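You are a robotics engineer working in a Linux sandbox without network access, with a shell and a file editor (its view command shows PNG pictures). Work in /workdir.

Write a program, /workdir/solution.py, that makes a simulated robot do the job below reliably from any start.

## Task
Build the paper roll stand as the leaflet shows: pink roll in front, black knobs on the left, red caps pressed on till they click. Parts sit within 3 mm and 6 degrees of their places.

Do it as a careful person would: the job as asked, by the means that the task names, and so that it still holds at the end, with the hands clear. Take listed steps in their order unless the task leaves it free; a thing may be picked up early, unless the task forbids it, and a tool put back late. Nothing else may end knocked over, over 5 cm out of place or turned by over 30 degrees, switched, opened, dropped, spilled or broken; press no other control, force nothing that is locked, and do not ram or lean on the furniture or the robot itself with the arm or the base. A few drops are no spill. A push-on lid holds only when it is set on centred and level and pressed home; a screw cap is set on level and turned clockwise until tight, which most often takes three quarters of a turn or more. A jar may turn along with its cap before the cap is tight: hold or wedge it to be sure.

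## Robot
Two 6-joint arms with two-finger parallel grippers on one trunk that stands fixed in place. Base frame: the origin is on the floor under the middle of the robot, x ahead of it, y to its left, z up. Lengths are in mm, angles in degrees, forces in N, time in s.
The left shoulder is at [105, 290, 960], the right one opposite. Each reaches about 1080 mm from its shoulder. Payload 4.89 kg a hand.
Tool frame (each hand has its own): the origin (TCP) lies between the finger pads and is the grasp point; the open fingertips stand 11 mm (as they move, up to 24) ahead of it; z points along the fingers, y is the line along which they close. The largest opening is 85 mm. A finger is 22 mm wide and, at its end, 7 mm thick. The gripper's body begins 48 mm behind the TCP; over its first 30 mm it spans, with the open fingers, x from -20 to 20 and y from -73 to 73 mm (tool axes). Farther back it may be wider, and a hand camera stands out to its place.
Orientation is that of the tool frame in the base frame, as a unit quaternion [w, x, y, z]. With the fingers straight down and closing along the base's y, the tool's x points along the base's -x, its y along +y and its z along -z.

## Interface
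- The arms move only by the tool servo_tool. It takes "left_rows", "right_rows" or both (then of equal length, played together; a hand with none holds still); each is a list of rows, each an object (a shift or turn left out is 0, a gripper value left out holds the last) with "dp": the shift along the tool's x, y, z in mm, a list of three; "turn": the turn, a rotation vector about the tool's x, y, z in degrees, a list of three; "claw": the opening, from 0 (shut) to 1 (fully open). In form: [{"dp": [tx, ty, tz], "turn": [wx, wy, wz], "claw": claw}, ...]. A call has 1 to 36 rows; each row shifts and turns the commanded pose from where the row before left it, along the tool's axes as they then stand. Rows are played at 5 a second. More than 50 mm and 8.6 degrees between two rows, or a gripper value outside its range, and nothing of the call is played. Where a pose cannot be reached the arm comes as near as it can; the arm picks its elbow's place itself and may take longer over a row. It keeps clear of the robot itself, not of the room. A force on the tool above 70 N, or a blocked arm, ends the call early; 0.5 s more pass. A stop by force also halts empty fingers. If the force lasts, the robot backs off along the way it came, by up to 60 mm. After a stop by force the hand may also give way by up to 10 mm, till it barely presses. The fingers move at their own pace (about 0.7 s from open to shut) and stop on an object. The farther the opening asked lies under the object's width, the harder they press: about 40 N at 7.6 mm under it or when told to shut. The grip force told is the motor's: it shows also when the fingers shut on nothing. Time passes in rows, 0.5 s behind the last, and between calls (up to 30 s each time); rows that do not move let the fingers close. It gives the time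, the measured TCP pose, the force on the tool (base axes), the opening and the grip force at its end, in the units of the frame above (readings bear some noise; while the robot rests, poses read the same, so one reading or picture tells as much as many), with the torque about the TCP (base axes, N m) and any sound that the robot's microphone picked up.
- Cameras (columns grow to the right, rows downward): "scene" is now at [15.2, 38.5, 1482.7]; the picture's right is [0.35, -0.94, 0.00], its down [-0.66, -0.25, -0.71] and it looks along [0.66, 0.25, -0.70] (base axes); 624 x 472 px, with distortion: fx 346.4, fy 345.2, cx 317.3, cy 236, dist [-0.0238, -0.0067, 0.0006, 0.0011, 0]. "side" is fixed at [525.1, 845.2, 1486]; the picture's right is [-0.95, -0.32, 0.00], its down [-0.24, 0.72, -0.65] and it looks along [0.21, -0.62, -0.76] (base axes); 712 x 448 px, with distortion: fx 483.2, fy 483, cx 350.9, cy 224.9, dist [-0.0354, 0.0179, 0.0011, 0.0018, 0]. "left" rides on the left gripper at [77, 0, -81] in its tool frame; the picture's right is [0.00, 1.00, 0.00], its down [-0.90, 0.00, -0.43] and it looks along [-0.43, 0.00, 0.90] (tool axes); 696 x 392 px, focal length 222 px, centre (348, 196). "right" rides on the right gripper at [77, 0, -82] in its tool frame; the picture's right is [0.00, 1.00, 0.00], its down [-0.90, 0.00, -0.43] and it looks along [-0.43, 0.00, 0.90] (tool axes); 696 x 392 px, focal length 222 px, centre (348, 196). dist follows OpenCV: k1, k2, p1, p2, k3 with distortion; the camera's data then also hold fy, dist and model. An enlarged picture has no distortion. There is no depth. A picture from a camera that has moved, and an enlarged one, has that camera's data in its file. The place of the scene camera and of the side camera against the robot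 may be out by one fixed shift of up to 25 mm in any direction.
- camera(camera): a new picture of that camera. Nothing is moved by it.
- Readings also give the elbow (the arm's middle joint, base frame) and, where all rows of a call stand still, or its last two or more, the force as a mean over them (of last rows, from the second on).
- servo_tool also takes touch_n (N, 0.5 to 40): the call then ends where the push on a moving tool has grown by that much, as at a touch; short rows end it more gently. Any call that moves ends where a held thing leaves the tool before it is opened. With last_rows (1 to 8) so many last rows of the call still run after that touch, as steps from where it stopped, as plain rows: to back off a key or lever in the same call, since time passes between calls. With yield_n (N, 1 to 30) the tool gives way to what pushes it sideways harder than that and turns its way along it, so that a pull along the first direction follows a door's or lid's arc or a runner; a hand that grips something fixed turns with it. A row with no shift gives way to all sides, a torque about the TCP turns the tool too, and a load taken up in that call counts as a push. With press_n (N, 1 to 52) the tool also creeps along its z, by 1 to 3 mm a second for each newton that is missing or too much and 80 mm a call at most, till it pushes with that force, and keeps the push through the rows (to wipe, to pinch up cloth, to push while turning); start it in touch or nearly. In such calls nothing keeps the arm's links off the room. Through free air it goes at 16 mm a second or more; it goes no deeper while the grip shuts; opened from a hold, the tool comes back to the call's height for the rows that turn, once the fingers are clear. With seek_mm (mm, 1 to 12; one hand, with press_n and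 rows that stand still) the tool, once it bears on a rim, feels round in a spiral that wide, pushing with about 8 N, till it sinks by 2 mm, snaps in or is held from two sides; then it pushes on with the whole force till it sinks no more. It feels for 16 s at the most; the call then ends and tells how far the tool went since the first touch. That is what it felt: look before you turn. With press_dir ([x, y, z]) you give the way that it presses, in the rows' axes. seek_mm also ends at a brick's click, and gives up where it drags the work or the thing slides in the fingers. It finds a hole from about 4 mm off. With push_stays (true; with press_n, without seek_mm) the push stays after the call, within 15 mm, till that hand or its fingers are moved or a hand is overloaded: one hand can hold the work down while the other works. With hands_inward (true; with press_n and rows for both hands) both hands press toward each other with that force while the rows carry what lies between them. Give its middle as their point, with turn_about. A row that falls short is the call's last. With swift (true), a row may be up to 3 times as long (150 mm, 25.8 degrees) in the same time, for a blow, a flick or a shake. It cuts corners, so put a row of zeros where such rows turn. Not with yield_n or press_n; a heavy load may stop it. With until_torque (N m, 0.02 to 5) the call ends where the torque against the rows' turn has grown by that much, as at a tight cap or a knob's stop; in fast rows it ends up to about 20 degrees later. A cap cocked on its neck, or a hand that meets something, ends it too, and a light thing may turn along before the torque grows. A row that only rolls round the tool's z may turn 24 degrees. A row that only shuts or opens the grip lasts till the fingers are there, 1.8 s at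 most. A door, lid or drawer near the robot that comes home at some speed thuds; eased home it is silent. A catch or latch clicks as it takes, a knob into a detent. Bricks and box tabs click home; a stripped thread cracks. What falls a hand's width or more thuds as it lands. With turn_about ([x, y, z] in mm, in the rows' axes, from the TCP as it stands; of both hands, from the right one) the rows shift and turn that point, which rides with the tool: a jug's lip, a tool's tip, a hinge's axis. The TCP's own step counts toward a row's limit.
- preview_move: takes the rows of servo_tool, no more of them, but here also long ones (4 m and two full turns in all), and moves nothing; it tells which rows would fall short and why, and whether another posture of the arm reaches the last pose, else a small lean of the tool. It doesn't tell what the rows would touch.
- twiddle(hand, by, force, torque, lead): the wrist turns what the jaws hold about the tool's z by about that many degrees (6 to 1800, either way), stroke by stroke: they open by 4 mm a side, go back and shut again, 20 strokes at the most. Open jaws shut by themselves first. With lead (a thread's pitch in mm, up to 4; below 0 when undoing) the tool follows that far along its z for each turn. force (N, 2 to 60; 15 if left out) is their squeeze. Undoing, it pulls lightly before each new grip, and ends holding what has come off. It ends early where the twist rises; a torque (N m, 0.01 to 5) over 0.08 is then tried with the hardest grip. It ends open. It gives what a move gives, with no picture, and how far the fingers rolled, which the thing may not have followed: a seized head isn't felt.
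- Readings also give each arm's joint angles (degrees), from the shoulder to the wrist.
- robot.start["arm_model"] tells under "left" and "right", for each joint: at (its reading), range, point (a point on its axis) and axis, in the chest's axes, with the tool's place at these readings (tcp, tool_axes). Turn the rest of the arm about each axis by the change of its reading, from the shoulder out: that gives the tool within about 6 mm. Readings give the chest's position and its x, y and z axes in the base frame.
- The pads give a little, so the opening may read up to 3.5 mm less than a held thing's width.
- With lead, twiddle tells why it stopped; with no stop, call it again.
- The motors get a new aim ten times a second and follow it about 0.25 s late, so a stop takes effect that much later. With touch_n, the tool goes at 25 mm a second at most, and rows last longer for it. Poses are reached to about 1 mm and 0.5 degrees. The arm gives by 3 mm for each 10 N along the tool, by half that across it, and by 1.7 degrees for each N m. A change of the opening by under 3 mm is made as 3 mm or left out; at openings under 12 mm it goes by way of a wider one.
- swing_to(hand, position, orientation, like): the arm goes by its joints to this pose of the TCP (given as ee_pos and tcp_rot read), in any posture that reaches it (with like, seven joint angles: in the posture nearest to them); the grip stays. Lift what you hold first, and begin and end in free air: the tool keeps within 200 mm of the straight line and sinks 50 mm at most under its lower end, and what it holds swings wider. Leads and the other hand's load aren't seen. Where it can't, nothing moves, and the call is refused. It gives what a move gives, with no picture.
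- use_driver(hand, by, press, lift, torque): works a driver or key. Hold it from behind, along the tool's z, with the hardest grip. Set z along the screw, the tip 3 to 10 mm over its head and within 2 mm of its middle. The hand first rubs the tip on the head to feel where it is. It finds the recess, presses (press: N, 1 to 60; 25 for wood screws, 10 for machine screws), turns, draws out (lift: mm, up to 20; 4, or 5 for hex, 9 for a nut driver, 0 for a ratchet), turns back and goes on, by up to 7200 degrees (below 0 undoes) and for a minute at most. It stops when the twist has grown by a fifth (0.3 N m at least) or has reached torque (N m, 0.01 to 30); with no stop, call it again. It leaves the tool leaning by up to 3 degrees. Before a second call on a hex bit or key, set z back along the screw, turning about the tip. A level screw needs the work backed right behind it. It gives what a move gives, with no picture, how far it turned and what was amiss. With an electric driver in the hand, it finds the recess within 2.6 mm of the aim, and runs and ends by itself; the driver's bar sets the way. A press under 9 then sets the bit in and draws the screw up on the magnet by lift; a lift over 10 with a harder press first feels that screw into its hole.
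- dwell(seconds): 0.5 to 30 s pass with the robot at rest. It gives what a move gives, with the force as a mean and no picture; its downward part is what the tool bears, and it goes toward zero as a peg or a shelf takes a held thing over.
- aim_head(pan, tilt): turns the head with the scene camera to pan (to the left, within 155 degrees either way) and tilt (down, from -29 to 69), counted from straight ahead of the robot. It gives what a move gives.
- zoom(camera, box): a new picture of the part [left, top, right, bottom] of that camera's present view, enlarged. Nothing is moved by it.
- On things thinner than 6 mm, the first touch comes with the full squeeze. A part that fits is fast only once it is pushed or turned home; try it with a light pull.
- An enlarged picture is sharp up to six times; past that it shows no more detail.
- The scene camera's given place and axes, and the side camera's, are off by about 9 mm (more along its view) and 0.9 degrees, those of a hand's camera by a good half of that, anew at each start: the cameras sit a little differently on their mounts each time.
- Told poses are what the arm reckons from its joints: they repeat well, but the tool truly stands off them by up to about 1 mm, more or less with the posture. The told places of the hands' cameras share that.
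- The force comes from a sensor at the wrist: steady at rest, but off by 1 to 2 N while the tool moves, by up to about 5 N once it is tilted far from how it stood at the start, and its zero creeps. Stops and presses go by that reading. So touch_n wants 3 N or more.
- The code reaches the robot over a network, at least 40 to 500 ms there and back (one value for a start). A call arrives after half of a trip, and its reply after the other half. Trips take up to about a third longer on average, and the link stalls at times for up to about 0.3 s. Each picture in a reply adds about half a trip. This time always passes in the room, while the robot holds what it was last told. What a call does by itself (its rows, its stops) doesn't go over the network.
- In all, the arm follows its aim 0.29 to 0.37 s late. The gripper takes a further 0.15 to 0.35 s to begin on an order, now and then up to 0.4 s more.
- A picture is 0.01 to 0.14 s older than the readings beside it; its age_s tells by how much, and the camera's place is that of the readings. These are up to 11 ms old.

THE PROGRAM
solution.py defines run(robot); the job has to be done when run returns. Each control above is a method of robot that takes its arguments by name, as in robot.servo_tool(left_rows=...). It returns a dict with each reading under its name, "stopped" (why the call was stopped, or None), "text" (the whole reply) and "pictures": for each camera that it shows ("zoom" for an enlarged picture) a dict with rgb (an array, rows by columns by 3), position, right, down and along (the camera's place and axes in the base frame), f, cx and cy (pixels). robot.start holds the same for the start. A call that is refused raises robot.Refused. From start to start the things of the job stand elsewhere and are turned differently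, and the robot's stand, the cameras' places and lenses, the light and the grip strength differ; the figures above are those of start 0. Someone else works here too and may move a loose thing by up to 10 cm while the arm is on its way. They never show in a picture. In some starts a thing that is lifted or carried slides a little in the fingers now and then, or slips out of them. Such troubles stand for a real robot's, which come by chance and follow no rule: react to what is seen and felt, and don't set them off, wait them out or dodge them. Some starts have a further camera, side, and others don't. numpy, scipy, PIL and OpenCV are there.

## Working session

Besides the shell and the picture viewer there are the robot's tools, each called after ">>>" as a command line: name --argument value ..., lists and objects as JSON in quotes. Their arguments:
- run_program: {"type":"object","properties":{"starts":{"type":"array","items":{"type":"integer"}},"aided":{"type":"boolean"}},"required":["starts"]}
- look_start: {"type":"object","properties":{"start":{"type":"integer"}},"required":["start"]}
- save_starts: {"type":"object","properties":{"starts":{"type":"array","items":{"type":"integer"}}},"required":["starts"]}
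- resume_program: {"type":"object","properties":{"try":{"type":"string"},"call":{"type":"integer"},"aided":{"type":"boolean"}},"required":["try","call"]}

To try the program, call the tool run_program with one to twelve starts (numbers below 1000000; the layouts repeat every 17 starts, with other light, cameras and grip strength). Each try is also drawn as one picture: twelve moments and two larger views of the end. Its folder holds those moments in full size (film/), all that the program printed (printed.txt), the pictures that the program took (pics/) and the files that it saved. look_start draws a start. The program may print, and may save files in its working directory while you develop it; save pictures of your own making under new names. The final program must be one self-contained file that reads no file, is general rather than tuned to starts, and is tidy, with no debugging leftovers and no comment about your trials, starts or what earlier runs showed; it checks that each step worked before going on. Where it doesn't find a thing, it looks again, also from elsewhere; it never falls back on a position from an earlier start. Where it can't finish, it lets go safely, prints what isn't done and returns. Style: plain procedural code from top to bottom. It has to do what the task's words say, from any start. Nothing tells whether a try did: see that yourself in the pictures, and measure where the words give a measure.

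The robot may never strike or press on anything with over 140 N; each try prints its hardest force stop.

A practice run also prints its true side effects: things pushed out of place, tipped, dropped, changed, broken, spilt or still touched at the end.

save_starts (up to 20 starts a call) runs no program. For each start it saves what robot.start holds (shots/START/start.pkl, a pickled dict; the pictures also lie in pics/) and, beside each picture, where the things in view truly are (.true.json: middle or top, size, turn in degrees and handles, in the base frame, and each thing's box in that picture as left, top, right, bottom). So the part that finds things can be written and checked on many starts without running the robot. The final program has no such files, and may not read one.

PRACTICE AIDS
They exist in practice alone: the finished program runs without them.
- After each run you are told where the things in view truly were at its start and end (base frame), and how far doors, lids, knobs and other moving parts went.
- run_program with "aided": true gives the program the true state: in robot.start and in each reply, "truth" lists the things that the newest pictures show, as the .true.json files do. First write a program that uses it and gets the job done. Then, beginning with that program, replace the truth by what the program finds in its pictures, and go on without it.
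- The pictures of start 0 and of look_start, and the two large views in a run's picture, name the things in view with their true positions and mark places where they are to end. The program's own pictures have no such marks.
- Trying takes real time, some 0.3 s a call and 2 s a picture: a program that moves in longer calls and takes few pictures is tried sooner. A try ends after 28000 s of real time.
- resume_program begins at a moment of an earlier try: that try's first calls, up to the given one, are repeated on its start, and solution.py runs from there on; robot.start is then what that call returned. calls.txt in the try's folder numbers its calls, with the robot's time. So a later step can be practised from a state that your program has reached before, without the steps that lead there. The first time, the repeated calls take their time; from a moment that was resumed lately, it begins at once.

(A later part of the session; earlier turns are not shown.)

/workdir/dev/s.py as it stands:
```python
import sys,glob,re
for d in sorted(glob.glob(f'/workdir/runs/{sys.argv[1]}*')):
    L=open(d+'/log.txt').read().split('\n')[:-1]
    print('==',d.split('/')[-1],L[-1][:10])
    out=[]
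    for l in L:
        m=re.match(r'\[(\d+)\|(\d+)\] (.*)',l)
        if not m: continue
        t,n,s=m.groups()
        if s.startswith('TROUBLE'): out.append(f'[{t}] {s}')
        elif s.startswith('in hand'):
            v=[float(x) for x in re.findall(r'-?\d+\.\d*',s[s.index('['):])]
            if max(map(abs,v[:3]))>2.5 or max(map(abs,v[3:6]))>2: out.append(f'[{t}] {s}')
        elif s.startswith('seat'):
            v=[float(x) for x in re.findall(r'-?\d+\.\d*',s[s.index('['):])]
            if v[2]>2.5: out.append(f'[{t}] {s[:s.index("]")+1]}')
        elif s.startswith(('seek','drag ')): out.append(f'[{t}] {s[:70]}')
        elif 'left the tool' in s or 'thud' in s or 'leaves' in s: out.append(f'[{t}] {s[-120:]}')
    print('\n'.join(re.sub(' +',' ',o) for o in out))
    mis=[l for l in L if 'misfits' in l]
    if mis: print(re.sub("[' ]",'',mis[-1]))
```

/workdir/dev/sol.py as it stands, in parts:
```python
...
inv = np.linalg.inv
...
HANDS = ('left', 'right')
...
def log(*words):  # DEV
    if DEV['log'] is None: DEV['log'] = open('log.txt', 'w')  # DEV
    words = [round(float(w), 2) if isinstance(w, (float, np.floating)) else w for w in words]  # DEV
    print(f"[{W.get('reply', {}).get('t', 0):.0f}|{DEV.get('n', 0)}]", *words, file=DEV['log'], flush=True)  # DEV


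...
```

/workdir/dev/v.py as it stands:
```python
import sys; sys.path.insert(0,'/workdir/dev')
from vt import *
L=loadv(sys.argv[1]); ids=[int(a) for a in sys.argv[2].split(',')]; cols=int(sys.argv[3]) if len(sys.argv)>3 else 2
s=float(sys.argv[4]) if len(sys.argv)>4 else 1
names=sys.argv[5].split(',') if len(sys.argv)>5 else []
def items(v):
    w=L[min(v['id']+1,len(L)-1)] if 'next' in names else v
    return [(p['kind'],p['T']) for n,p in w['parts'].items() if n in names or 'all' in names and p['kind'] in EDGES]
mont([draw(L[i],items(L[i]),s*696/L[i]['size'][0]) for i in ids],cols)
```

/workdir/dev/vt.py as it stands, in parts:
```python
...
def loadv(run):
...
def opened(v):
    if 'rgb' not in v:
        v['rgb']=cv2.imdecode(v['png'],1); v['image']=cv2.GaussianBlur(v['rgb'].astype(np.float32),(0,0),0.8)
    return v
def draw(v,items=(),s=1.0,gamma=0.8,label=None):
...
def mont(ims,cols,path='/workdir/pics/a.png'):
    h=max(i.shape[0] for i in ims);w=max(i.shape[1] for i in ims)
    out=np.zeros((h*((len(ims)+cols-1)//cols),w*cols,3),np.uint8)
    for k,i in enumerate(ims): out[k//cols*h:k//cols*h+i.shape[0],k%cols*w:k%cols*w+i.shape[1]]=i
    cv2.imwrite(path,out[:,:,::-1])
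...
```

>>> run_program --starts '[35,36,37,38,39,40]'

```text
start 35: the program ran to its end; ended at 793 s after 385 calls; force stops 0; side effects: none; picture: runs/018_start35/film.png
truly, at the start (base frame, mm): roll stand base middle [821.0, 225.0, 752.0], turned -91.0 degrees; slotted side middle [716.0, 40.0, 787.0], turned -98.0 degrees; notched bar middle [650.0, 198.0, 751.0], turned -87.0 degrees; slotted side middle [732.0, -10.0, 787.0], turned -90.0 degrees; notched bar middle [692.0, 220.0, 751.0], turned -90.0 degrees; pink bag paper roll middle [859.0, 483.0, 775.0], turned -105.0 degrees; spindle middle [660.0, 500.0, 762.0], turned 4.0 degrees; brown bag paper roll middle [839.0, 410.0, 775.0], turned -105.0 degrees; spindle middle [708.0, 504.0, 762.0], turned -175.0 degrees; spindle cap middle [734.0, -107.0, 751.0], turned 2.0 degrees; spindle cap middle [857.0, 55.0, 751.0], turned 162.0 degrees; blue sleeve middle [667.0, -245.0, 774.0], turned -90.0 degrees; spindle rest middle [684.0, 502.0, 751.0], turned 4.0 degrees; pink sleeve middle [755.0, -245.0, 774.0], turned -90.0 degrees; plain tube middle [667.0, -330.0, 787.0], turned -90.0 degrees; plain tube middle [755.0, -330.0, 787.0], turned -90.0 degrees
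truly, at the end (base frame, mm): roll stand base middle [821.0, 225.0, 752.0], turned -91.0 degrees; slotted side middle [822.0, 308.0, 797.0], turned -91.0 degrees; notched bar middle [750.0, 226.0, 786.0], turned -91.0 degrees; slotted side middle [820.0, 142.0, 797.0], turned -91.0 degrees; notched bar middle [892.0, 224.0, 786.0], turned -91.0 degrees; pink bag paper roll middle [787.0, 226.0, 824.0], turned 179.0 degrees; spindle middle [787.0, 229.0, 826.0], turned -1.0 degrees; brown bag paper roll middle [855.0, 225.0, 824.0], turned 179.0 degrees; spindle middle [855.0, 229.0, 826.0], turned -1.0 degrees; spindle cap middle [854.0, 119.0, 826.0], turned -1.0 degrees; spindle cap middle [786.0, 119.0, 826.0], turned -1.0 degrees; roll cradle middle [849.0, 446.0, 750.0], turned -105.0 degrees; spindle rest middle [685.0, 502.0, 751.0], turned 4.0 degrees; plain tube middle [667.0, -330.0, 787.0], turned -90.0 degrees; blue sleeve middle [667.0, -245.0, 774.0], turned -90.0 degrees; paper roll stand leaflet middle [1135.0, 146.0, 873.0], turned -102.0 degrees

start 36: the program ran to its end; ended at 234 s after 126 calls; force stops 0; side effects: none; picture: runs/018_start36/film.png
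truly, at the start (base frame, mm): roll stand base middle [911.0, 187.0, 752.0], turned 0.0 degrees; slotted side middle [832.0, 25.0, 787.0], turned -90.0 degrees; notched bar middle [681.0, 123.0, 751.0], turned -92.0 degrees; slotted side middle [782.0, -10.0, 787.0], turned -90.0 degrees; notched bar middle [735.0, 189.0, 751.0], turned -97.0 degrees; pink bag paper roll middle [902.0, 508.0, 775.0], turned -97.0 degrees; spindle middle [735.0, 453.0, 762.0], turned -1.0 degrees; brown bag paper roll middle [893.0, 434.0, 775.0], turned -97.0 degrees; spindle middle [783.0, 452.0, 762.0], turned 180.0 degrees; spindle cap middle [712.0, -85.0, 751.0], turned 149.0 degrees; spindle cap middle [872.0, -76.0, 751.0], turned 67.0 degrees; blue sleeve middle [717.0, -245.0, 774.0], turned -90.0 degrees; spindle rest middle [759.0, 452.0, 751.0], turned -1.0 degrees; pink sleeve middle [805.0, -245.0, 774.0], turned -90.0 degrees; plain tube middle [717.0, -330.0, 787.0], turned -90.0 degrees
truly, at the end (base frame, mm): roll stand base middle [911.0, 187.0, 752.0], turned 0.0 degrees; slotted side middle [832.0, 25.0, 787.0], turned -90.0 degrees; notched bar middle [681.0, 123.0, 751.0], turned -92.0 degrees; slotted side middle [782.0, -10.0, 787.0], turned -90.0 degrees; notched bar middle [735.0, 189.0, 751.0], turned -97.0 degrees; pink bag paper roll middle [902.0, 508.0, 775.0], turned -97.0 degrees; spindle middle [735.0, 453.0, 762.0], turned -1.0 degrees; brown bag paper roll middle [893.0, 434.0, 775.0], turned -97.0 degrees; spindle middle [783.0, 452.0, 762.0], turned 180.0 degrees; spindle cap middle [712.0, -85.0, 751.0], turned 149.0 degrees; spindle cap middle [872.0, -76.0, 751.0], turned 67.0 degrees; paper roll stand leaflet middle [1177.0, 161.0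, 873.0], turned -98.0 degrees; green sleeve middle [893.0, -245.0, 774.0], turned -90.0 degrees; pink sleeve middle [805.0, -245.0, 774.0], turned -90.0 degrees; blue sleeve middle [717.0, -245.0, 774.0], turned -90.0 degrees; plain tube middle [893.0, -330.0, 787.0], turned -90.0 degrees
survey: the label on the base was not found
survey: the label on the base was not found
survey: the label on the base was not found
survey: the label on the base was not found
survey: the label on the base was not found
survey: the label on the base was not found
not done: the label on the base was not found

start 37: the program ran to its end; ended at 772 s after 346 calls; force stops 0; side effects: none; picture: runs/018_start37/film.png
truly, at the start (base frame, mm): roll stand base middle [876.0, 223.0, 752.0], turned -85.0 degrees; slotted side middle [716.0, 59.0, 787.0], turned -89.0 degrees; notched bar middle [650.0, 230.0, 751.0], turned -96.0 degrees; slotted side middle [809.0, -5.0, 787.0], turned -77.0 degrees; notched bar middle [720.0, 244.0, 751.0], turned -92.0 degrees; pink bag paper roll middle [829.0, 511.0, 775.0], turned -79.0 degrees; spindle middle [653.0, 483.0, 762.0], turned -4.0 degrees; brown bag paper roll middle [844.0, 438.0, 775.0], turned -79.0 degrees; spindle middle [701.0, 480.0, 762.0], turned 177.0 degrees; spindle cap middle [699.0, -124.0, 751.0], turned -84.0 degrees; spindle cap middle [838.0, -107.0, 751.0], turned -124.0 degrees; spindle rest middle [677.0, 482.0, 751.0], turned -3.0 degrees; blue sleeve middle [667.0, -245.0, 774.0], turned -90.0 degrees; pink sleeve middle [755.0, -245.0, 774.0], turned -90.0 degrees; plain tube middle [667.0, -330.0, 787.0], turned -90.0 degrees
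truly, at the end (base frame, mm): roll stand base middle [876.0, 223.0, 752.0], turned -85.0 degrees; slotted side middle [869.0, 306.0, 797.0], turned -85.0 degrees; notched bar middle [806.0, 217.0, 786.0], turned 95.0 degrees; slotted side middle [884.0, 140.0, 797.0], turned -85.0 degrees; notched bar middle [947.0, 230.0, 786.0], turned -85.0 degrees; pink bag paper roll middle [843.0, 220.0, 824.0], turned -175.0 degrees; spindle middle [842.0, 225.0, 826.0], turned 5.0 degrees; brown bag paper roll middle [910.0, 226.0, 824.0], turned -175.0 degrees; spindle middle [910.0, 231.0, 826.0], turned -175.0 degrees; spindle cap middle [852.0, 116.0, 826.0], turned -175.0 degrees; spindle cap middle [920.0, 121.0, 826.0], turned -175.0 degrees; paper roll stand leaflet middle [1124.0, 180.0, 873.0], turned -86.0 degrees; roll cradle middle [836.0, 475.0, 750.0], turned -79.0 degrees; plain tube middle [667.0, -330.0, 787.0], turned -90.0 degrees; spindle rest middle [679.0, 482.0, 751.0], turned -4.0 degrees; blue sleeve middle [667.0, -245.0, 774.0], turned -90.0 degrees
press_cap: cap 1 is not where it was
press_cap: cap 2 is not where it was

start 38: the program ran to its end; ended at 497 s after 256 calls; force stops 0; side effects: none; picture: runs/018_start38/film.png
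truly, at the start (base frame, mm): roll stand base middle [908.0, 227.0, 752.0], turned -85.0 degrees; slotted side middle [881.0, 68.0, 787.0], turned -96.0 degrees; notched bar middle [702.0, 143.0, 751.0], turned -96.0 degrees; slotted side middle [859.0, -8.0, 787.0], turned -84.0 degrees; notched bar middle [761.0, 180.0, 751.0], turned -96.0 degrees; pink bag paper roll middle [955.0, 487.0, 775.0], turned -86.0 degrees; spindle middle [713.0, 489.0, 762.0], turned 8.0 degrees; brown bag paper roll middle [960.0, 412.0, 775.0], turned -86.0 degrees; spindle middle [760.0, 496.0, 762.0], turned -171.0 degrees; spindle cap middle [692.0, -76.0, 751.0], turned -90.0 degrees; spindle cap middle [866.0, -107.0, 751.0], turned -57.0 degrees; blue sleeve middle [717.0, -245.0, 774.0], turned -90.0 degrees; spindle rest middle [737.0, 492.0, 751.0], turned 8.0 degrees; pink sleeve middle [805.0, -245.0, 774.0], turned -90.0 degrees; plain tube middle [717.0, -330.0, 787.0], turned -90.0 degrees; plain tube middle [805.0, -330.0, 787.0], turned -90.0 degrees
truly, at the end (base frame, mm): roll stand base middle [908.0, 227.0, 752.0], turned -85.0 degrees; slotted side middle [900.0, 310.0, 797.0], turned -85.0 degrees; notched bar middle [837.0, 221.0, 786.0], turned -85.0 degrees; slotted side middle [915.0, 145.0, 797.0], turned -85.0 degrees; notched bar middle [978.0, 234.0, 786.0], turned 95.0 degrees; pink bag paper roll middle [762.0, 38.0, 766.0], turned -160.0 degrees; spindle middle [712.0, 490.0, 761.0], turned -172.0 degrees; brown bag paper roll middle [960.0, 412.0, 775.0], turned -86.0 degrees; spindle middle [760.0, 496.0, 762.0], turned 7.0 degrees; spindle cap middle [692.0, -76.0, 751.0], turned -90.0 degrees; spindle cap middle [866.0, -107.0, 751.0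], turned -57.0 degrees; spindle rest middle [736.0, 492.0, 751.0], turned 8.0 degrees; roll cradle middle [957.0, 449.0, 750.0], turned -86.0 degrees; plain tube middle [717.0, -330.0, 787.0], turned -90.0 degrees; blue sleeve middle [717.0, -245.0, 774.0], turned -90.0 degrees
hang_roll: the pink roll is not where it was
hang_roll: the pink roll is not where it was
hang_roll: the pink roll is not where it was
hang_roll: the pink roll is not where it was
hang_roll: the pink roll is not where it was
hang_roll: the pink roll is not where it was
not done: the pink roll is not where it was

start 39: the program ran to its end; ended at 501 s after 219 calls; force stops 0; side effects: none; picture: runs/018_start39/film.png
truly, at the start (base frame, mm): roll stand base middle [843.0, 213.0, 752.0], turned -83.0 degrees; slotted side middle [709.0, 38.0, 787.0], turned -91.0 degrees; notched bar middle [625.0, 230.0, 751.0], turned -88.0 degrees; slotted side middle [749.0, -24.0, 787.0], turned -89.0 degrees; notched bar middle [692.0, 248.0, 751.0], turned -91.0 degrees; pink bag paper roll middle [851.0, 496.0, 775.0], turned -101.0 degrees; spindle middle [662.0, 492.0, 762.0], turned 7.0 degrees; brown bag paper roll middle [837.0, 423.0, 775.0], turned -101.0 degrees; spindle middle [710.0, 499.0, 762.0], turned -172.0 degrees; spindle cap middle [690.0, -74.0, 751.0], turned 104.0 degrees; spindle cap middle [874.0, -49.0, 751.0], turned 24.0 degrees; spindle rest middle [686.0, 496.0, 751.0], turned 8.0 degrees; blue sleeve middle [667.0, -245.0, 774.0], turned -90.0 degrees; pink sleeve middle [755.0, -245.0, 774.0], turned -90.0 degrees
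truly, at the end (base frame, mm): roll stand base middle [843.0, 213.0, 752.0], turned -83.0 degrees; slotted side middle [833.0, 295.0, 797.0], turned -83.0 degrees; notched bar middle [773.0, 204.0, 786.0], turned -83.0 degrees; slotted side middle [854.0, 130.0, 797.0], turned -83.0 degrees; notched bar middle [914.0, 221.0, 786.0], turned -83.0 degrees; pink bag paper roll middle [645.0, 112.0, 766.0], turned -173.0 degrees; spindle middle [638.0, 169.0, 764.0], turned 3.0 degrees; brown bag paper roll middle [837.0, 423.0, 775.0], turned -101.0 degrees; spindle middle [709.0, 499.0, 762.0], turned 7.0 degrees; spindle cap middle [690.0, -74.0, 751.0], turned 104.0 degrees; spindle cap middle [874.0, -49.0, 751.0], turned 24.0 degrees; spindle rest middle [686.0, 496.0, 751.0], turned 8.0 degrees; roll cradle middle [844.0, 459.0, 750.0], turned -101.0 degrees; plain tube middle [667.0, -330.0, 787.0], turned -90.0 degrees; blue sleeve middle [667.0, -245.0, 774.0], turned -90.0 degrees; tube carrier middle [697.0, -520.0, 754.0], turned -90.0 degrees
hang_roll: the pink roll with spindle 1 is not where it was
hang_roll: pink roll was not found again
hang_roll: pink roll was not found again
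hang_roll: pink roll was not found again
hang_roll: pink roll was not found again
hang_roll: pink roll was not found again
not done: pink roll was not found again

start 40: the program ran to its end; ended at 752 s after 353 calls; force stops 0; side effects: none; picture: runs/018_start40/film.png
truly, at the start (base frame, mm): roll stand base middle [871.0, 228.0, 752.0], turned -88.0 degrees; slotted side middle [777.0, 61.0, 787.0], turned -90.0 degrees; notched bar middle [644.0, 166.0, 751.0], turned -97.0 degrees; slotted side middle [800.0, 21.0, 787.0], turned -89.0 degrees; notched bar middle [710.0, 194.0, 751.0], turned -82.0 degrees; pink bag paper roll middle [885.0, 520.0, 775.0], turned -106.0 degrees; spindle middle [671.0, 481.0, 762.0], turned 3.0 degrees; brown bag paper roll middle [865.0, 448.0, 775.0], turned -106.0 degrees; spindle middle [719.0, 484.0, 762.0], turned -176.0 degrees; spindle cap middle [717.0, -121.0, 751.0], turned -125.0 degrees; spindle cap middle [822.0, -79.0, 751.0], turned -166.0 degrees; blue sleeve middle [667.0, -245.0, 774.0], turned -90.0 degrees; spindle rest middle [695.0, 482.0, 751.0], turned 4.0 degrees; pink sleeve middle [755.0, -245.0, 774.0], turned -90.0 degrees; plain tube middle [667.0, -330.0, 787.0], turned -90.0 degrees; plain tube middle [755.0, -330.0, 787.0], turned -90.0 degrees
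truly, at the end (base frame, mm): roll stand base middle [871.0, 228.0, 752.0], turned -88.0 degrees; slotted side middle [868.0, 312.0, 797.0], turned -88.0 degrees; notched bar middle [801.0, 226.0, 786.0], turned -88.0 degrees; slotted side middle [874.0, 146.0, 797.0], turned -88.0 degrees; notched bar middle [942.0, 231.0, 786.0], turned -88.0 degrees; pink bag paper roll middle [837.0, 227.0, 824.0], turned -178.0 degrees; spindle middle [837.0, 232.0, 826.0], turned 2.0 degrees; brown bag paper roll middle [905.0, 231.0, 824.0], turned -178.0 degrees; spindle middle [905.0, 234.0, 826.0], turned 2.0 degrees; spindle cap middle [909.0, 124.0, 826.0], turned -178.0 degrees; spindle cap middle [841.0, 122.0, 826.0], turned 2.0 degrees; roll cradle middle [875.0, 485.0, 750.0], turned -106.0 degrees; paper roll stand leaflet middle [1116.0, 312.0, 873.0], turned -92.0 degrees; spindle rest middle [695.0, 482.0, 751.0], turned 4.0 degrees; plain tube middle [667.0, -330.0, 787.0], turned -90.0 degrees; blue sleeve middle [667.0, -245.0, 774.0], turned -90.0 degrees
```

```bash
cd /workdir; python dev/s.py 018; grep label runs/018_start36/log.txt | head -8
```

```text
== 018_start35 [793|385] 
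[97] seat side 1 0 [ 0.91 -0.01 10.74]
[98] seat side 1 0 [0.71 0.12 9.94]
[616] in hand cap 2 [ 1.1 -0. -2.69] [ 0. -1.15 -0. ] 0.92 view 69
[793|385]misfits{side1:0.3,side2:0.4,bar2:2.3,bar1:0.2,cap1:0.4,spindle2:0.9,cap2:0.7,spindle1:0.2,brownroll:0.6,pinkroll:0.2}
== 018_start36 [234|126] 
[51] TROUBLE the label on the base was not found
[87] TROUBLE the label on the base was not found
[124] TROUBLE the label on the base was not found
[160] TROUBLE the label on the base was not found
[197] TROUBLE the label on the base was not found
[234] TROUBLE the label on the base was not found
== 018_start37 [771|346] 
[228] in hand pink roll [ 0.59 -0. -3.02] [ 0. -3.14 -0. ] 0.54 view 25
[559] TROUBLE cap 1 is not where it was
[605] in hand cap 1 [ 1.07 0. -4.62] [-0. 0. -0.] 0.93 view 65
[654] TROUBLE cap 2 is not where it was
[699] in hand cap 2 [ 1.01 -0. -4.48] [-0. 0.18 0. ] 0.95 view 71
[771|346]misfits{side2:0.4,side1:0.6,bar1:2.4,bar2:0.4,pinkroll:0.3,brownroll:0.8,cap1:1.4,spindle2:0.7,cap2:0.9,spindle1:1.1}
== 018_start38 [490|252] 
[56] in hand side 1 [ 0.98 -0. 6.49] [ 0. 0.02 -0. ] 0.7 view 8
[246] TROUBLE the pink roll is not where it was
[292] TROUBLE the pink roll is not where it was
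[338] TROUBLE the pink roll is not where it was
[384] TROUBLE the pink roll is not where it was
[431] TROUBLE the pink roll is not where it was
[477] TROUBLE the pink roll is not where it was
[190|88]misfits{bar2:0.5}
== 018_start39 [500|219] 
[67] seat side 2 0 [ 0.12 -0.81 11.55]
[68] seat side 2 0 [-0.12 -0.37 10.75]
[77] seat side 2 0 [ 0.49 0.14 11.03]
[78] seat side 2 0 [ 0.61 0.32 10.73]
[82] seek side 2 [ 0.61 1.07 -1.37]
[297] TROUBLE the pink roll with spindle 1 is not where it was
[339] TROUBLE pink roll was not found again
[379] TROUBLE pink roll was not found again
[420] TROUBLE pink roll was not found again
[460] TROUBLE pink roll was not found again
[500] TROUBLE pink roll was not found again
[204|91]misfits{bar2:1.1}
== 018_start40 [752|353] 
[60] seat side 1 0 [-0.52 0.07 11.55]
[61] seat side 1 0 [-0.52 0.07 11.45]
[101] seat side 2 0 [ 0.1 -0.26 10.28]
[329] seat pink roll 0 [0.02 0.12 2.58]
[330] seat pink roll 0 [ 0.35 -0.12 2.58]
[335] seat pink roll 2 [ 2.27 -0.2 2.68]
[336] seat pink roll 2 [2.39 0.1 2.68]
[513] seat brown roll 0 [ 0.1 -0.43 2.92]
[515] seat brown roll 0 [0.53 0.43 2.82]
[519] seat brown roll 2 [1.96 0.24 3.12]
[651] in hand cap 2 [ 0.32 -0. -2.91] [ 0. -0.59 -0. ] 0.96 view 64
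[752|353]misfits{side1:0.2,side2:0.1,bar1:0.7,bar2:0.4,pinkroll:1.0,cap1:1.6,spindle2:0.5,cap2:0.6,spindle1:1.0,brownroll:0.8}
[33|11] label 0.26 0.27 0.42 1.0 view 6
[40|15] label 0.2 0.2 0.55 1.0 view 8
[48|19] label 0.31 0.29 0.6 1.0 view 10
[51|21] TROUBLE the label on the base was not found
[69|32] label 0.23 0.24 0.28 1.0 view 18
[76|36] label 0.2 0.19 0.53 1.0 view 20
[84|40] label 0.29 0.28 0.45 1.0 view 22
[87|42] TROUBLE the label on the base was not found
```

```bash
cd /workdir; python dev/v.py 018_start36 3,6,8,10 2 1.1 base; sed -n '/\[190|88\]/,/\[246|/p' runs/018_start38/log.txt | cut -c1-190 | grep -v "grip "; echo; sed -n '/\[204|91\]/,/\[339|/p' runs/018_start39/log.txt | cut -c1-190| grep -v "grip "
```

```text
[190|88] stand [-0.5  -0.54  0.92] [-0.26  0.12 -0.06] 0.75 view 23
[190|88] track bar 2 [0.25 0.23 0.13] [-0.    0.07  0.11] 0.84 view 22
[190|88] misfits {'bar 2': 0.5}
[190|88] SAVED frame
[190|88] SAVED moved
[201|91] track pink roll [-0.39  0.48  0.  ] [ 0.    0.   -0.21] 0.73 view 24
[205|93]     left {'touch_n': 6} [954.1 486.4 785.4] F [0.  0.1 1.6] w 61.2 
[207|94] closed 51.6 F [ 0.4  0.4 -0.1] 40.3
[210|95] lifted pink roll F [ 0.3  0.1 -1.9] [0.0, 0.06, -0.01]
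[219|99] in hand pink roll [-0.26  0.   -1.19] [ 0.   -0.35  0.  ] 0.78 view 25
[223|101]     left {'touch_n': 4} [764.1  38.8 777.3] F [ 0.2 -0.9 -0.3] w 51.6 stopped in row 5 (left hand): the force on the tool changed by as much as was asked
[229|105] track pink roll [-0.38 -1.9   0.  ] [0.   0.   0.05] 0.74 view 26
[234|108] track spindle 2 [0.24 0.64 0.  ] [ 0.   0.  -0.4] 0.61 view 27
[239|110]     left {'touch_n': 6} [707.7 522.3 777.3] F [-0.5  0.5 -0.2] w 25.2 
[241|111] closed 16.1 F [ 0.   0.8 -0.2] 34.0
[243|112] lifted spindle 2 F [-1.2  0.5 -0.5] [-0.03, -0.16, 0.03]
[246|115] in hand spindle 2 [-0.34 -0.   -0.21] [-0.    0.01 -0.  ] 0.74 view 29

[204|91] stand [ 0.2  -0.43  0.81] [-0.08 -0.03 -0.02] 0.71 view 23
[204|91] track bar 2 [ 0.27 -0.11 -0.21] [-0.   0.4 -0.2] 0.79 view 22
[204|91] misfits {'bar 2': 1.1}
[204|91] SAVED frame
[204|91] SAVED moved
[218|95] track pink roll [-0.15  0.23  0.  ] [0.  0.  0.2] 0.75 view 24
[224|97]     left {'touch_n': 6} [851.5 495.9 784.5] F [-0.4 -0.5  0.1] w 61.2 
[226|98] closed 51.7 F [-0.4 -0.4  0.6] 28.0
[228|99] lifted pink roll F [-0.2 -1.1 -1.8] [0.17, -0.04, -0.02]
[239|103] in hand pink roll [ 0.43  0.   -1.23] [ 0.    0.35 -0.  ] 0.81 view 25
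[244|105]     left {'touch_n': 4} [650.1 111.  776.5] F [-0.1 -0.5 -1. ] w 51.7 stopped in row 5 (left hand): the force on the tool changed by as much as was asked
[250|109] track pink roll [0.02 1.13 0.  ] [0.   0.   0.07] 0.83 view 26
[257|112] track spindle 1 [0.68 0.26 0.  ] [ 0.    0.   -0.07] 0.72 view 27
[262|114]     left {'touch_n': 6} [656.9 526.4 776.7] F [-0.6 -0.2  0.6] w 25.3 
[264|115] closed 16.0 F [-0.5 -0.3  0.6] 27.3
[266|116] lifted spindle 1 F [-0.7 -0.1 -0.8] [0.02, -0.1, 0.03]
[271|120] in hand spindle 1 [-0.49 -0.   -0.77] [-0.    0.03 -0.  ] 0.73 view 29
[271|120] in hand spindle 1 [-0.01  0.    0.13] [ 0.15  0.06 -0.05] 0.8 view 29
[271|120] track pink roll [0.   0.29 0.  ] [ 0.  0. -0.] 0.85 view 28
[275|123] in hand spindle 1 [-0.01 -0.   -0.11] [-0.   -0.05 -0.  ] 0.77 view 31
[275|123] in hand spindle 1 [0.01 0.   0.07] [ 0.01  0.06 -0.  ] 0.82 view 31
[275|123] track pink roll [-0.    0.02  0.11] [ 0.  0. -0.] 0.92 view 30
[282|125]     left {'touch_n': 5} [623.8 301.8 780.4] F [-1.1  0.1 -0.6] w 16.0 
[282|126] track pink roll [ 1.33 -0.16  0.  ] [ 0.  0. -0.] 0.91 view 32
[288|127]     left {'touch_n': 8} [636.7 204.  781.2] F [-0.8 -0.3 -1. ] w 16.0 
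[297|132] track pink roll [-0.66 -2.77  0.  ] [ 0.    0.   -0.08] 0.77 view 33
[297|132] track spindle 1 [0.27 0.   0.  ] [0. 0. 0.] 0.31 view 33
[297|132] TROUBLE the pink roll with spindle 1 is not where it was
[306|137] stand [-0.24 -0.39 -0.44] [-0.18  0.12  0.07] 0.84 view 34
[310|139] search pink roll [651.13 116.24 774.58] [0.31]
[313|141] search pink roll [637.63 116.05 775.15] [0.17 0.1 ]
[317|143] search pink roll [636.6  114.87 774.64] [0.16 0.11]
[322|145] search pink roll [635.54 142.97 773.  ] [0.17 0.11 0.09 0.07 0.06]
[326|147] search pink roll [611.77 152.11 774.76] [0.1  0.1  0.1  0.08 0.08]
[331|149] search pink roll [1097.63  368.51  766.22] [0.38 0.37 0.34 0.31 0.3  0.29 0.27 0.27 0.24]
[339|151] search pink roll [1097.63  368.51  766.22] [0.38 0.37 0.34 0.31 0.3  0.29 0.27 0.27 0.24]
```

View /workdir/pics/a.png

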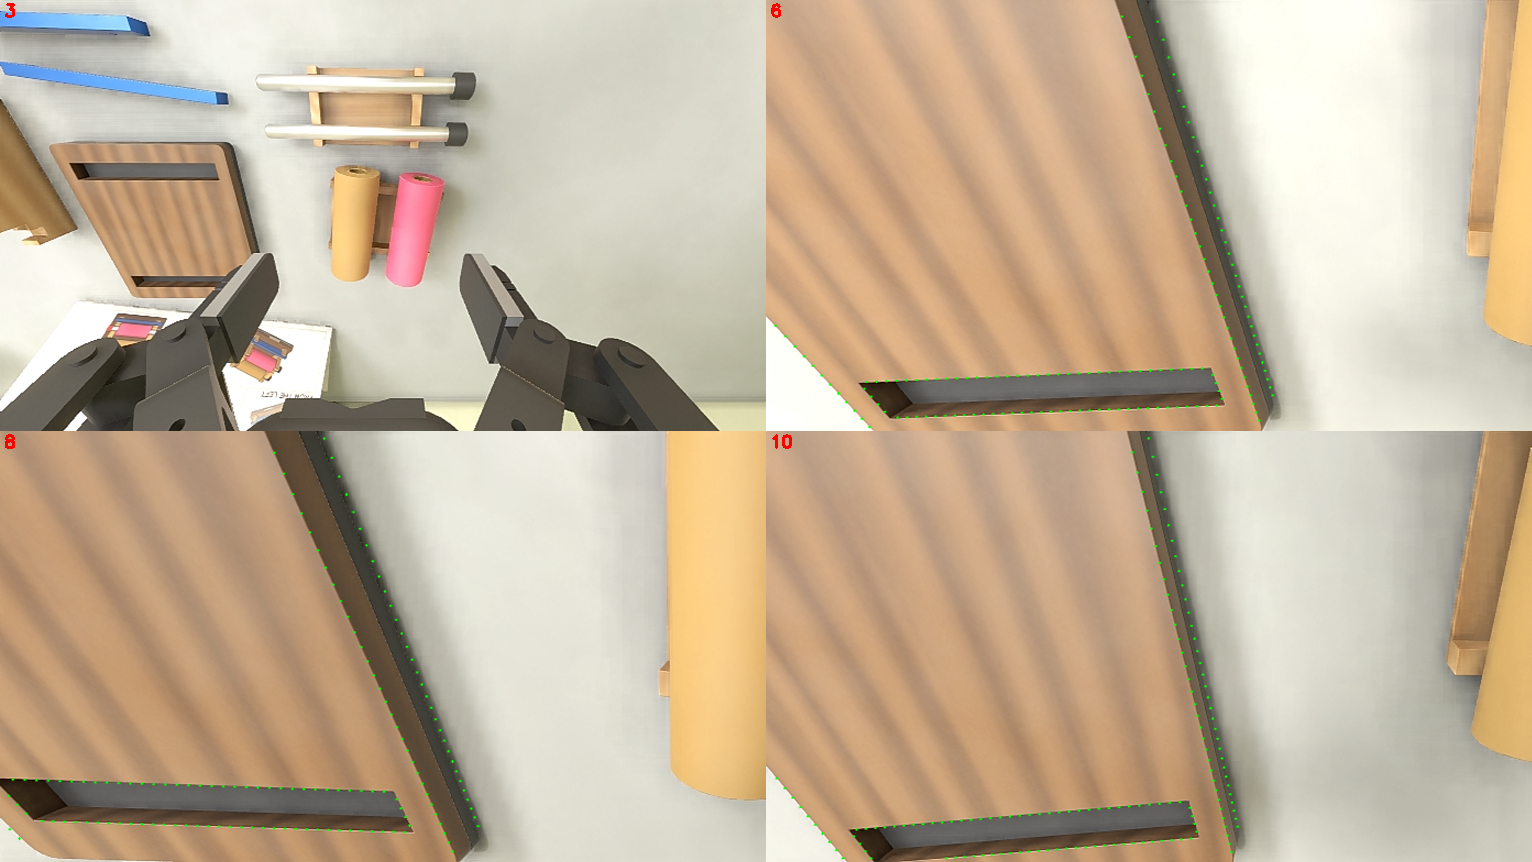

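```bash
cd /workdir; cat > /tmp/m.py <<'EOF'
import sys; sys.path.insert(0,'/workdir/dev')
from vt import *
def it(v,names): return [(p['kind'],p['T']) for n,p in v['parts'].items() if n in names]
A=loadv('018_start36');B=loadv('018_start38');C=loadv('018_start39')
ims=[draw(A[7],it(A[7],['base'])),draw(A[9],it(A[9],['base'])),draw(B[28],it(B[28],['pink roll','spindle 2']),696/B[28]['size'][0]),draw(B[29],it(B[29],['pink roll','spindle 2'])),draw(C[33],it(C[33],['pink roll','spindle 1'])),draw(C[35],it(C[35],['pink roll','spindle 1']))]
mont(ims,2)
EOF
python /tmp/m.py; grep -n "\[24[6-9]|" runs/018_start38/log.txt | cut -c1-200 | head
```

```text
115:[246|115] in hand spindle 2 [-0.34 -0.   -0.21] [-0.    0.01 -0.  ] 0.74 view 29
116:[246|115] in hand spindle 2 [-0.02  0.    0.19] [-0.22 -0.02 -0.11] 0.81 view 29
117:[246|115] track pink roll [0. 0. 0.] [0. 0. 0.] 0.0 view 28
118:[246|115] TROUBLE the pink roll is not where it was
```

View /workdir/pics/a.png

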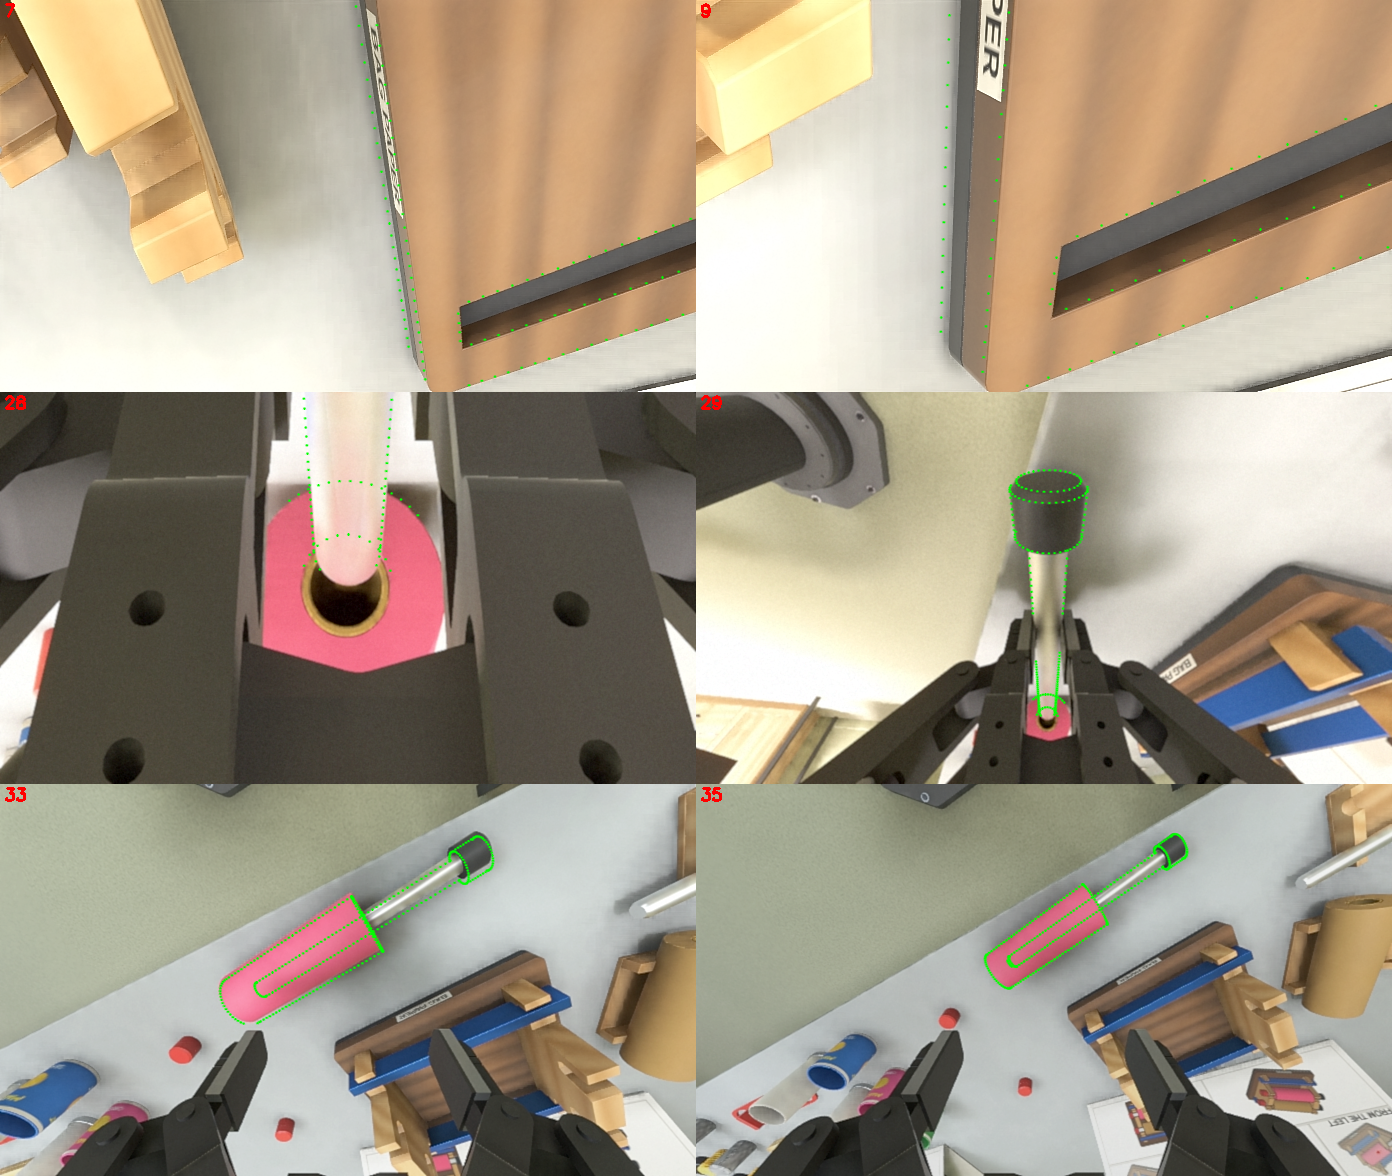

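```bash
cd /workdir; for k in 35 37 40; do grep -h "camera" runs/018_start$k/log.txt; done; sed -n '/^\[55[0-9]|/,/^\[62[0-9]|/p' runs/018_start37/log.txt | cut -c1-170 | grep -v "grip \|\] press" | head -24; echo; grep -h -B3 -A1 "seat side" runs/018_start39/log.txt | cut -c1-130 | head -26; grep -h "pink roll" runs/018_start40/log.txt | sed -n '/^\[3[12][0-9]/p' | cut -c1-150
```

```text
[4|2] camera left [ 0.4   0.21 -4.77] [-0.04 -0.73 -0.19] 0.98
[4|3] camera right [ 1.44 -1.94 -5.17] [ 0.13 -0.47  0.12] 0.99
[5|2] camera left [-3.08 -0.09 -0.62] [-0.01 -0.06 -0.33] 0.97
[5|3] camera right [-2.25  1.67 -5.72] [-0.26 -0.09  0.15] 1.0
[5|2] camera left [-2.32 -0.17  7.01] [-0.25  0.79  0.12] 0.98
[5|3] camera right [  1.95   4.5  -12.75] [-0.2   0.53  0.56] 0.99
[559|251] track cap 1 [ 0.    1.14 -4.16] [-0.  0. -0.] 0.73 view 60
[559|251] TROUBLE cap 1 is not where it was
[573|256] stand [-0.39 -0.56 -0.57] [-0.48  0.37 -0.02] 0.89 view 61
[577|258] search cap 1 [ 838.55 -107.58  737.72] [0.73 0.55 0.38 0.28 0.26 0.23 0.19 0.11]
[589|262] track cap 1 [ 0.    0.39 -3.48] [0. 0. 0.] 0.74 view 63
[595|264]     right {'touch_n': 6} [ 835.6 -107.3  766.6] F [-0.2 -1.   1.7] w 35.9 
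[598|265] closed 25.7 F [-0.2 -1.2  1.8] 40.5
[600|266] lifted cap 1 F [-0.2 -1.3  0.3] [0.18, 0.04, 0.12]
[605|268] stand [-0.28  1.27  2.55] [0.04 0.52 0.  ] 0.84 view 64
[605|269] in hand cap 1 [ 1.07  0.   -4.62] [-0.  0. -0.] 0.93 view 65
[612|271]     left {'touch_n': 6} [899.3 361.5 841.9] F [ 2.4  0.6 -0.2] w 0.0 
[616|273]     right {'touch_n': 8} [921.1  99.  827.9] F [-0.9  0.1  0.3] w 25.7 
[618|274]     left {} [899.3 361.2 841.7] F [ 2.1 -0.4  0. ] w 0.0 
[620|275]     left {} [899.2 361.2 841.8] F [ 2.1 -0.4  0.1] w 0.0 

[62|22] stand [-0.2   0.51  1.06] [-0.11  0.19  0.11] 0.96 view 8
[62|22] in hand side 2 [-0.24 -0.   -0.59] [0.  0.1 0. ] 0.82 view 8
[67|24]     left {'touch_n': 5} [834.  295.2 848.3] F [ 0.2 -0.6 -2.1] w 19.9 stopped in row 5 (left hand): the force on the tool 
[67|24] seat side 2 0 [ 0.12 -0.81 11.55] [ 0.2 -0.6 -2.1]
[68|25]     left {'touch_n': 5} [833.6 294.9 847.5] F [-1.1 -0.6 -1. ] w 19.9 stopped in row 3 (left hand): the force on the tool 
[68|25] seat side 2 0 [-0.12 -0.37 10.75] [-1.1 -0.6 -1. ]
[72|28] stand [-0.02 -0.19 -0.04] [-0.18  0.16 -0.1 ] 0.97 view 9
[72|28] in hand side 2 [ 0.49  0.   -0.15] [-0.   -0.85 -0.  ] 0.81 view 9
[77|30]     left {'touch_n': 5} [834.1 295.  847.8] F [ 0.2 -0.3 -1.7] w 19.9 stopped in row 5 (left hand): the force on the tool 
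[77|30] seat side 2 0 [ 0.49  0.14 11.03] [ 0.2 -0.3 -1.7]
[78|31]     left {'touch_n': 5} [833.9 295.1 847.5] F [ 0.2 -0.6 -2.1] w 19.9 stopped in row 2 (left hand): the force on the tool 
[78|31] seat side 2 0 [ 0.61  0.32 10.73] [ 0.2 -0.6 -2.1]
[82|32]     left {'press_n': 10, 'seek_mm': 4, 'press_dir': [-0.013841923711443289, -0.002891566265060242, 0.9999000149977507]} [8
--
[110|47] stand [-0.39  0.29 -0.19] [-0.15 -0.03  0.04] 0.77 view 13
[110|47] in hand side 1 [-0.34  0.   -0.77] [-0.    0.12 -0.  ] 0.73 view 13
[116|49]     left {'touch_n': 5} [854.4 130.6 836.2] F [-0.2 -0.5  1.6] w 19.9 stopped in row 8 (left hand): the force on the tool
[116|49] seat side 1 0 [-0.05 -0.82  0.25] [-0.2 -0.5  1.6]
[123|53] stand [ 0.77  0.   -0.45] [-0.   -0.23 -0.09] 0.82 view 14
[314|144] lifted pink roll F [-0.1  0.5 -3.6] [-0.08, -0.03, -0.02]
[321|148] in hand pink roll [ 0.67  0.   -0.75] [-0.   -1.58 -0.  ] 0.67 view 36
[329|150] seat pink roll 0 [0.02 0.12 2.58] [-0.4  1.1 -1.4]
```

```bash
cd /workdir; cat > /tmp/z.py <<'EOF'
import sys,glob; sys.path.insert(0,'/workdir/dev')
from vt import *
for d in sorted(glob.glob('/workdir/runs/01[4-8]*')):
    try: L=loadv(d)
    except Exception: continue
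    z={h:[] for h in HANDS}
    for a,b in zip(L,L[1:]):
        if a['hand'] and 'base' in a['parts'] and 'base' in b['parts'] and abs(a['parts']['base']['T']-b['parts']['base']['T']).max()>1e-6: z[a['hand']].append(b['parts']['base']['T'][2,3])
    cam=[l.split('camera')[1].strip()[:60] for l in open(d+'/log.txt') if '] camera' in l]
    print(d[-11:],'table',round(L[-1]['table'],1),{h:np.round(np.percentile(v,[10,50,90]),1).tolist() for h,v in z.items() if v},[round(v['opening'],1) for v in L[1:3] if v['hand']], round(L[1]['f'],1) if len(L)>1 else '')
EOF
python /tmp/z.py
```

```text
014_start17 table 739.4 {} [] 
015_start17 table 739.4 {'right': [739.4, 739.4, 739.4]} [26.0, 26.0] 222.0
016_start17 table 739.4 {'left': [739.4, 739.4, 739.4]} [85.1, 85.1] 444.0
016_start18 table 739.9 {'left': [739.9, 739.9, 739.9]} [85.2, 85.2] 444.0
017_start17 table 739.5 {'left': [739.3, 739.5, 739.8], 'right': [739.3, 739.4, 739.4]} [85.1, 85.1] 444.0
017_start18 table 740.0 {'left': [740.0, 740.3, 740.6]} [85.2, 85.2] 444.0
018_start35 table 738.6 {'left': [738.6, 738.9, 739.1], 'right': [738.6, 738.7, 738.8]} [85.2, 85.2] 444.0
018_start36 table 739.4 {} [85.1, 85.1] 444.0
018_start37 table 737.7 {'left': [738.5, 738.8, 739.1], 'right': [739.7, 739.8, 740.0]} [85.0, 85.0] 444.0
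018_start38 table 739.0 {'left': [738.6, 739.0, 739.3]} [85.2, 85.2] 444.0
018_start39 table 738.4 {'left': [738.3, 738.9, 739.4]} [85.1, 85.1] 444.0
018_start40 table 739.5 {'left': [738.6, 739.0, 739.6], 'right': [739.5, 739.7, 739.9]} [85.3, 85.3] 444.0
```

```bash
cd /workdir; cat > /tmp/g.py <<'EOF'
import sys; sys.path.insert(0,'/workdir/dev')
from vt import *
B=loadv('018_start38'); v=opened(B[28])
def ray(v,u):
    M=inv(v['tool'])@v['T']; d=M[:3,:3]@np.r_[(np.array(u)-v['centre'])/v['f'],1]; return M[:3,3],d
for u in [(358,280),(262,256),(443,251),(265,130),(442,170),(245,90),(457,88)]:
    o,d=ray(v,u); print(u,[ (o+d*(x-o[0])/d[0]).round(1).tolist() for x in (20,15,-15)])
print(ray(v,(0,0))[0],v['opening'],inv(v['tool'])@v['parts']['spindle 2']['T'])
v=opened(loadv('018_start36')[3])
for u in [(320,369),(260,363),(385,363),(215,385)]:
    o,d=ray(v,u); print(u,[ (o+d*(x-o[0])/d[0]).round(1).tolist() for x in (20,15,-15)])
print(ray(v,(0,0))[0])
EOF
python /tmp/g.py
```

```text
(358, 280) [[20.0, -0.1, -55.7], [15.0, 0.0, -52.8], [-15.0, 0.4, -35.6]]
(262, 256) [[20.0, -5.9, -54.3], [15.0, -6.3, -51.3], [-15.0, -8.9, -33.4]]
(443, 251) [[20.0, 5.2, -54.0], [15.0, 5.7, -51.0], [-15.0, 8.8, -32.9]]
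(265, 130) [[20.0, -6.3, -45.8], [15.0, -6.8, -42.1], [-15.0, -9.6, -19.8]]
(442, 170) [[20.0, 5.6, -48.7], [15.0, 6.2, -45.3], [-15.0, 9.5, -24.5]]
(245, 90) [[20.0, -8.0, -42.6], [15.0, -8.6, -38.7], [-15.0, -12.3, -14.7]]
(457, 88) [[20.0, 7.3, -42.5], [15.0, 8.0, -38.5], [-15.0, 12.2, -14.4]]
[ 77.97  -0.82 -88.87] 16.1 [[-0.95 -0.   -0.3  59.22]
 [-0.    1.    0.    0.05]
 [ 0.3   0.01 -0.95 -1.65]
 [ 0.    0.    0.    1.  ]]
(320, 369) [[20.0, 0.8, -54.7], [15.0, 0.3, -52.1], [-15.0, -2.9, -36.9]]
(260, 363) [[20.0, -11.5, -53.6], [15.0, -13.3, -50.9], [-15.0, -23.9, -35.1]]
(385, 363) [[20.0, 13.9, -53.6], [15.0, 14.7, -50.9], [-15.0, 19.3, -35.0]]
(215, 385) [[20.0, -18.6, -57.3], [15.0, -21.1, -55.1], [-15.0, -36.0, -41.4]]
[ 69.98   6.17 -80.03]
```

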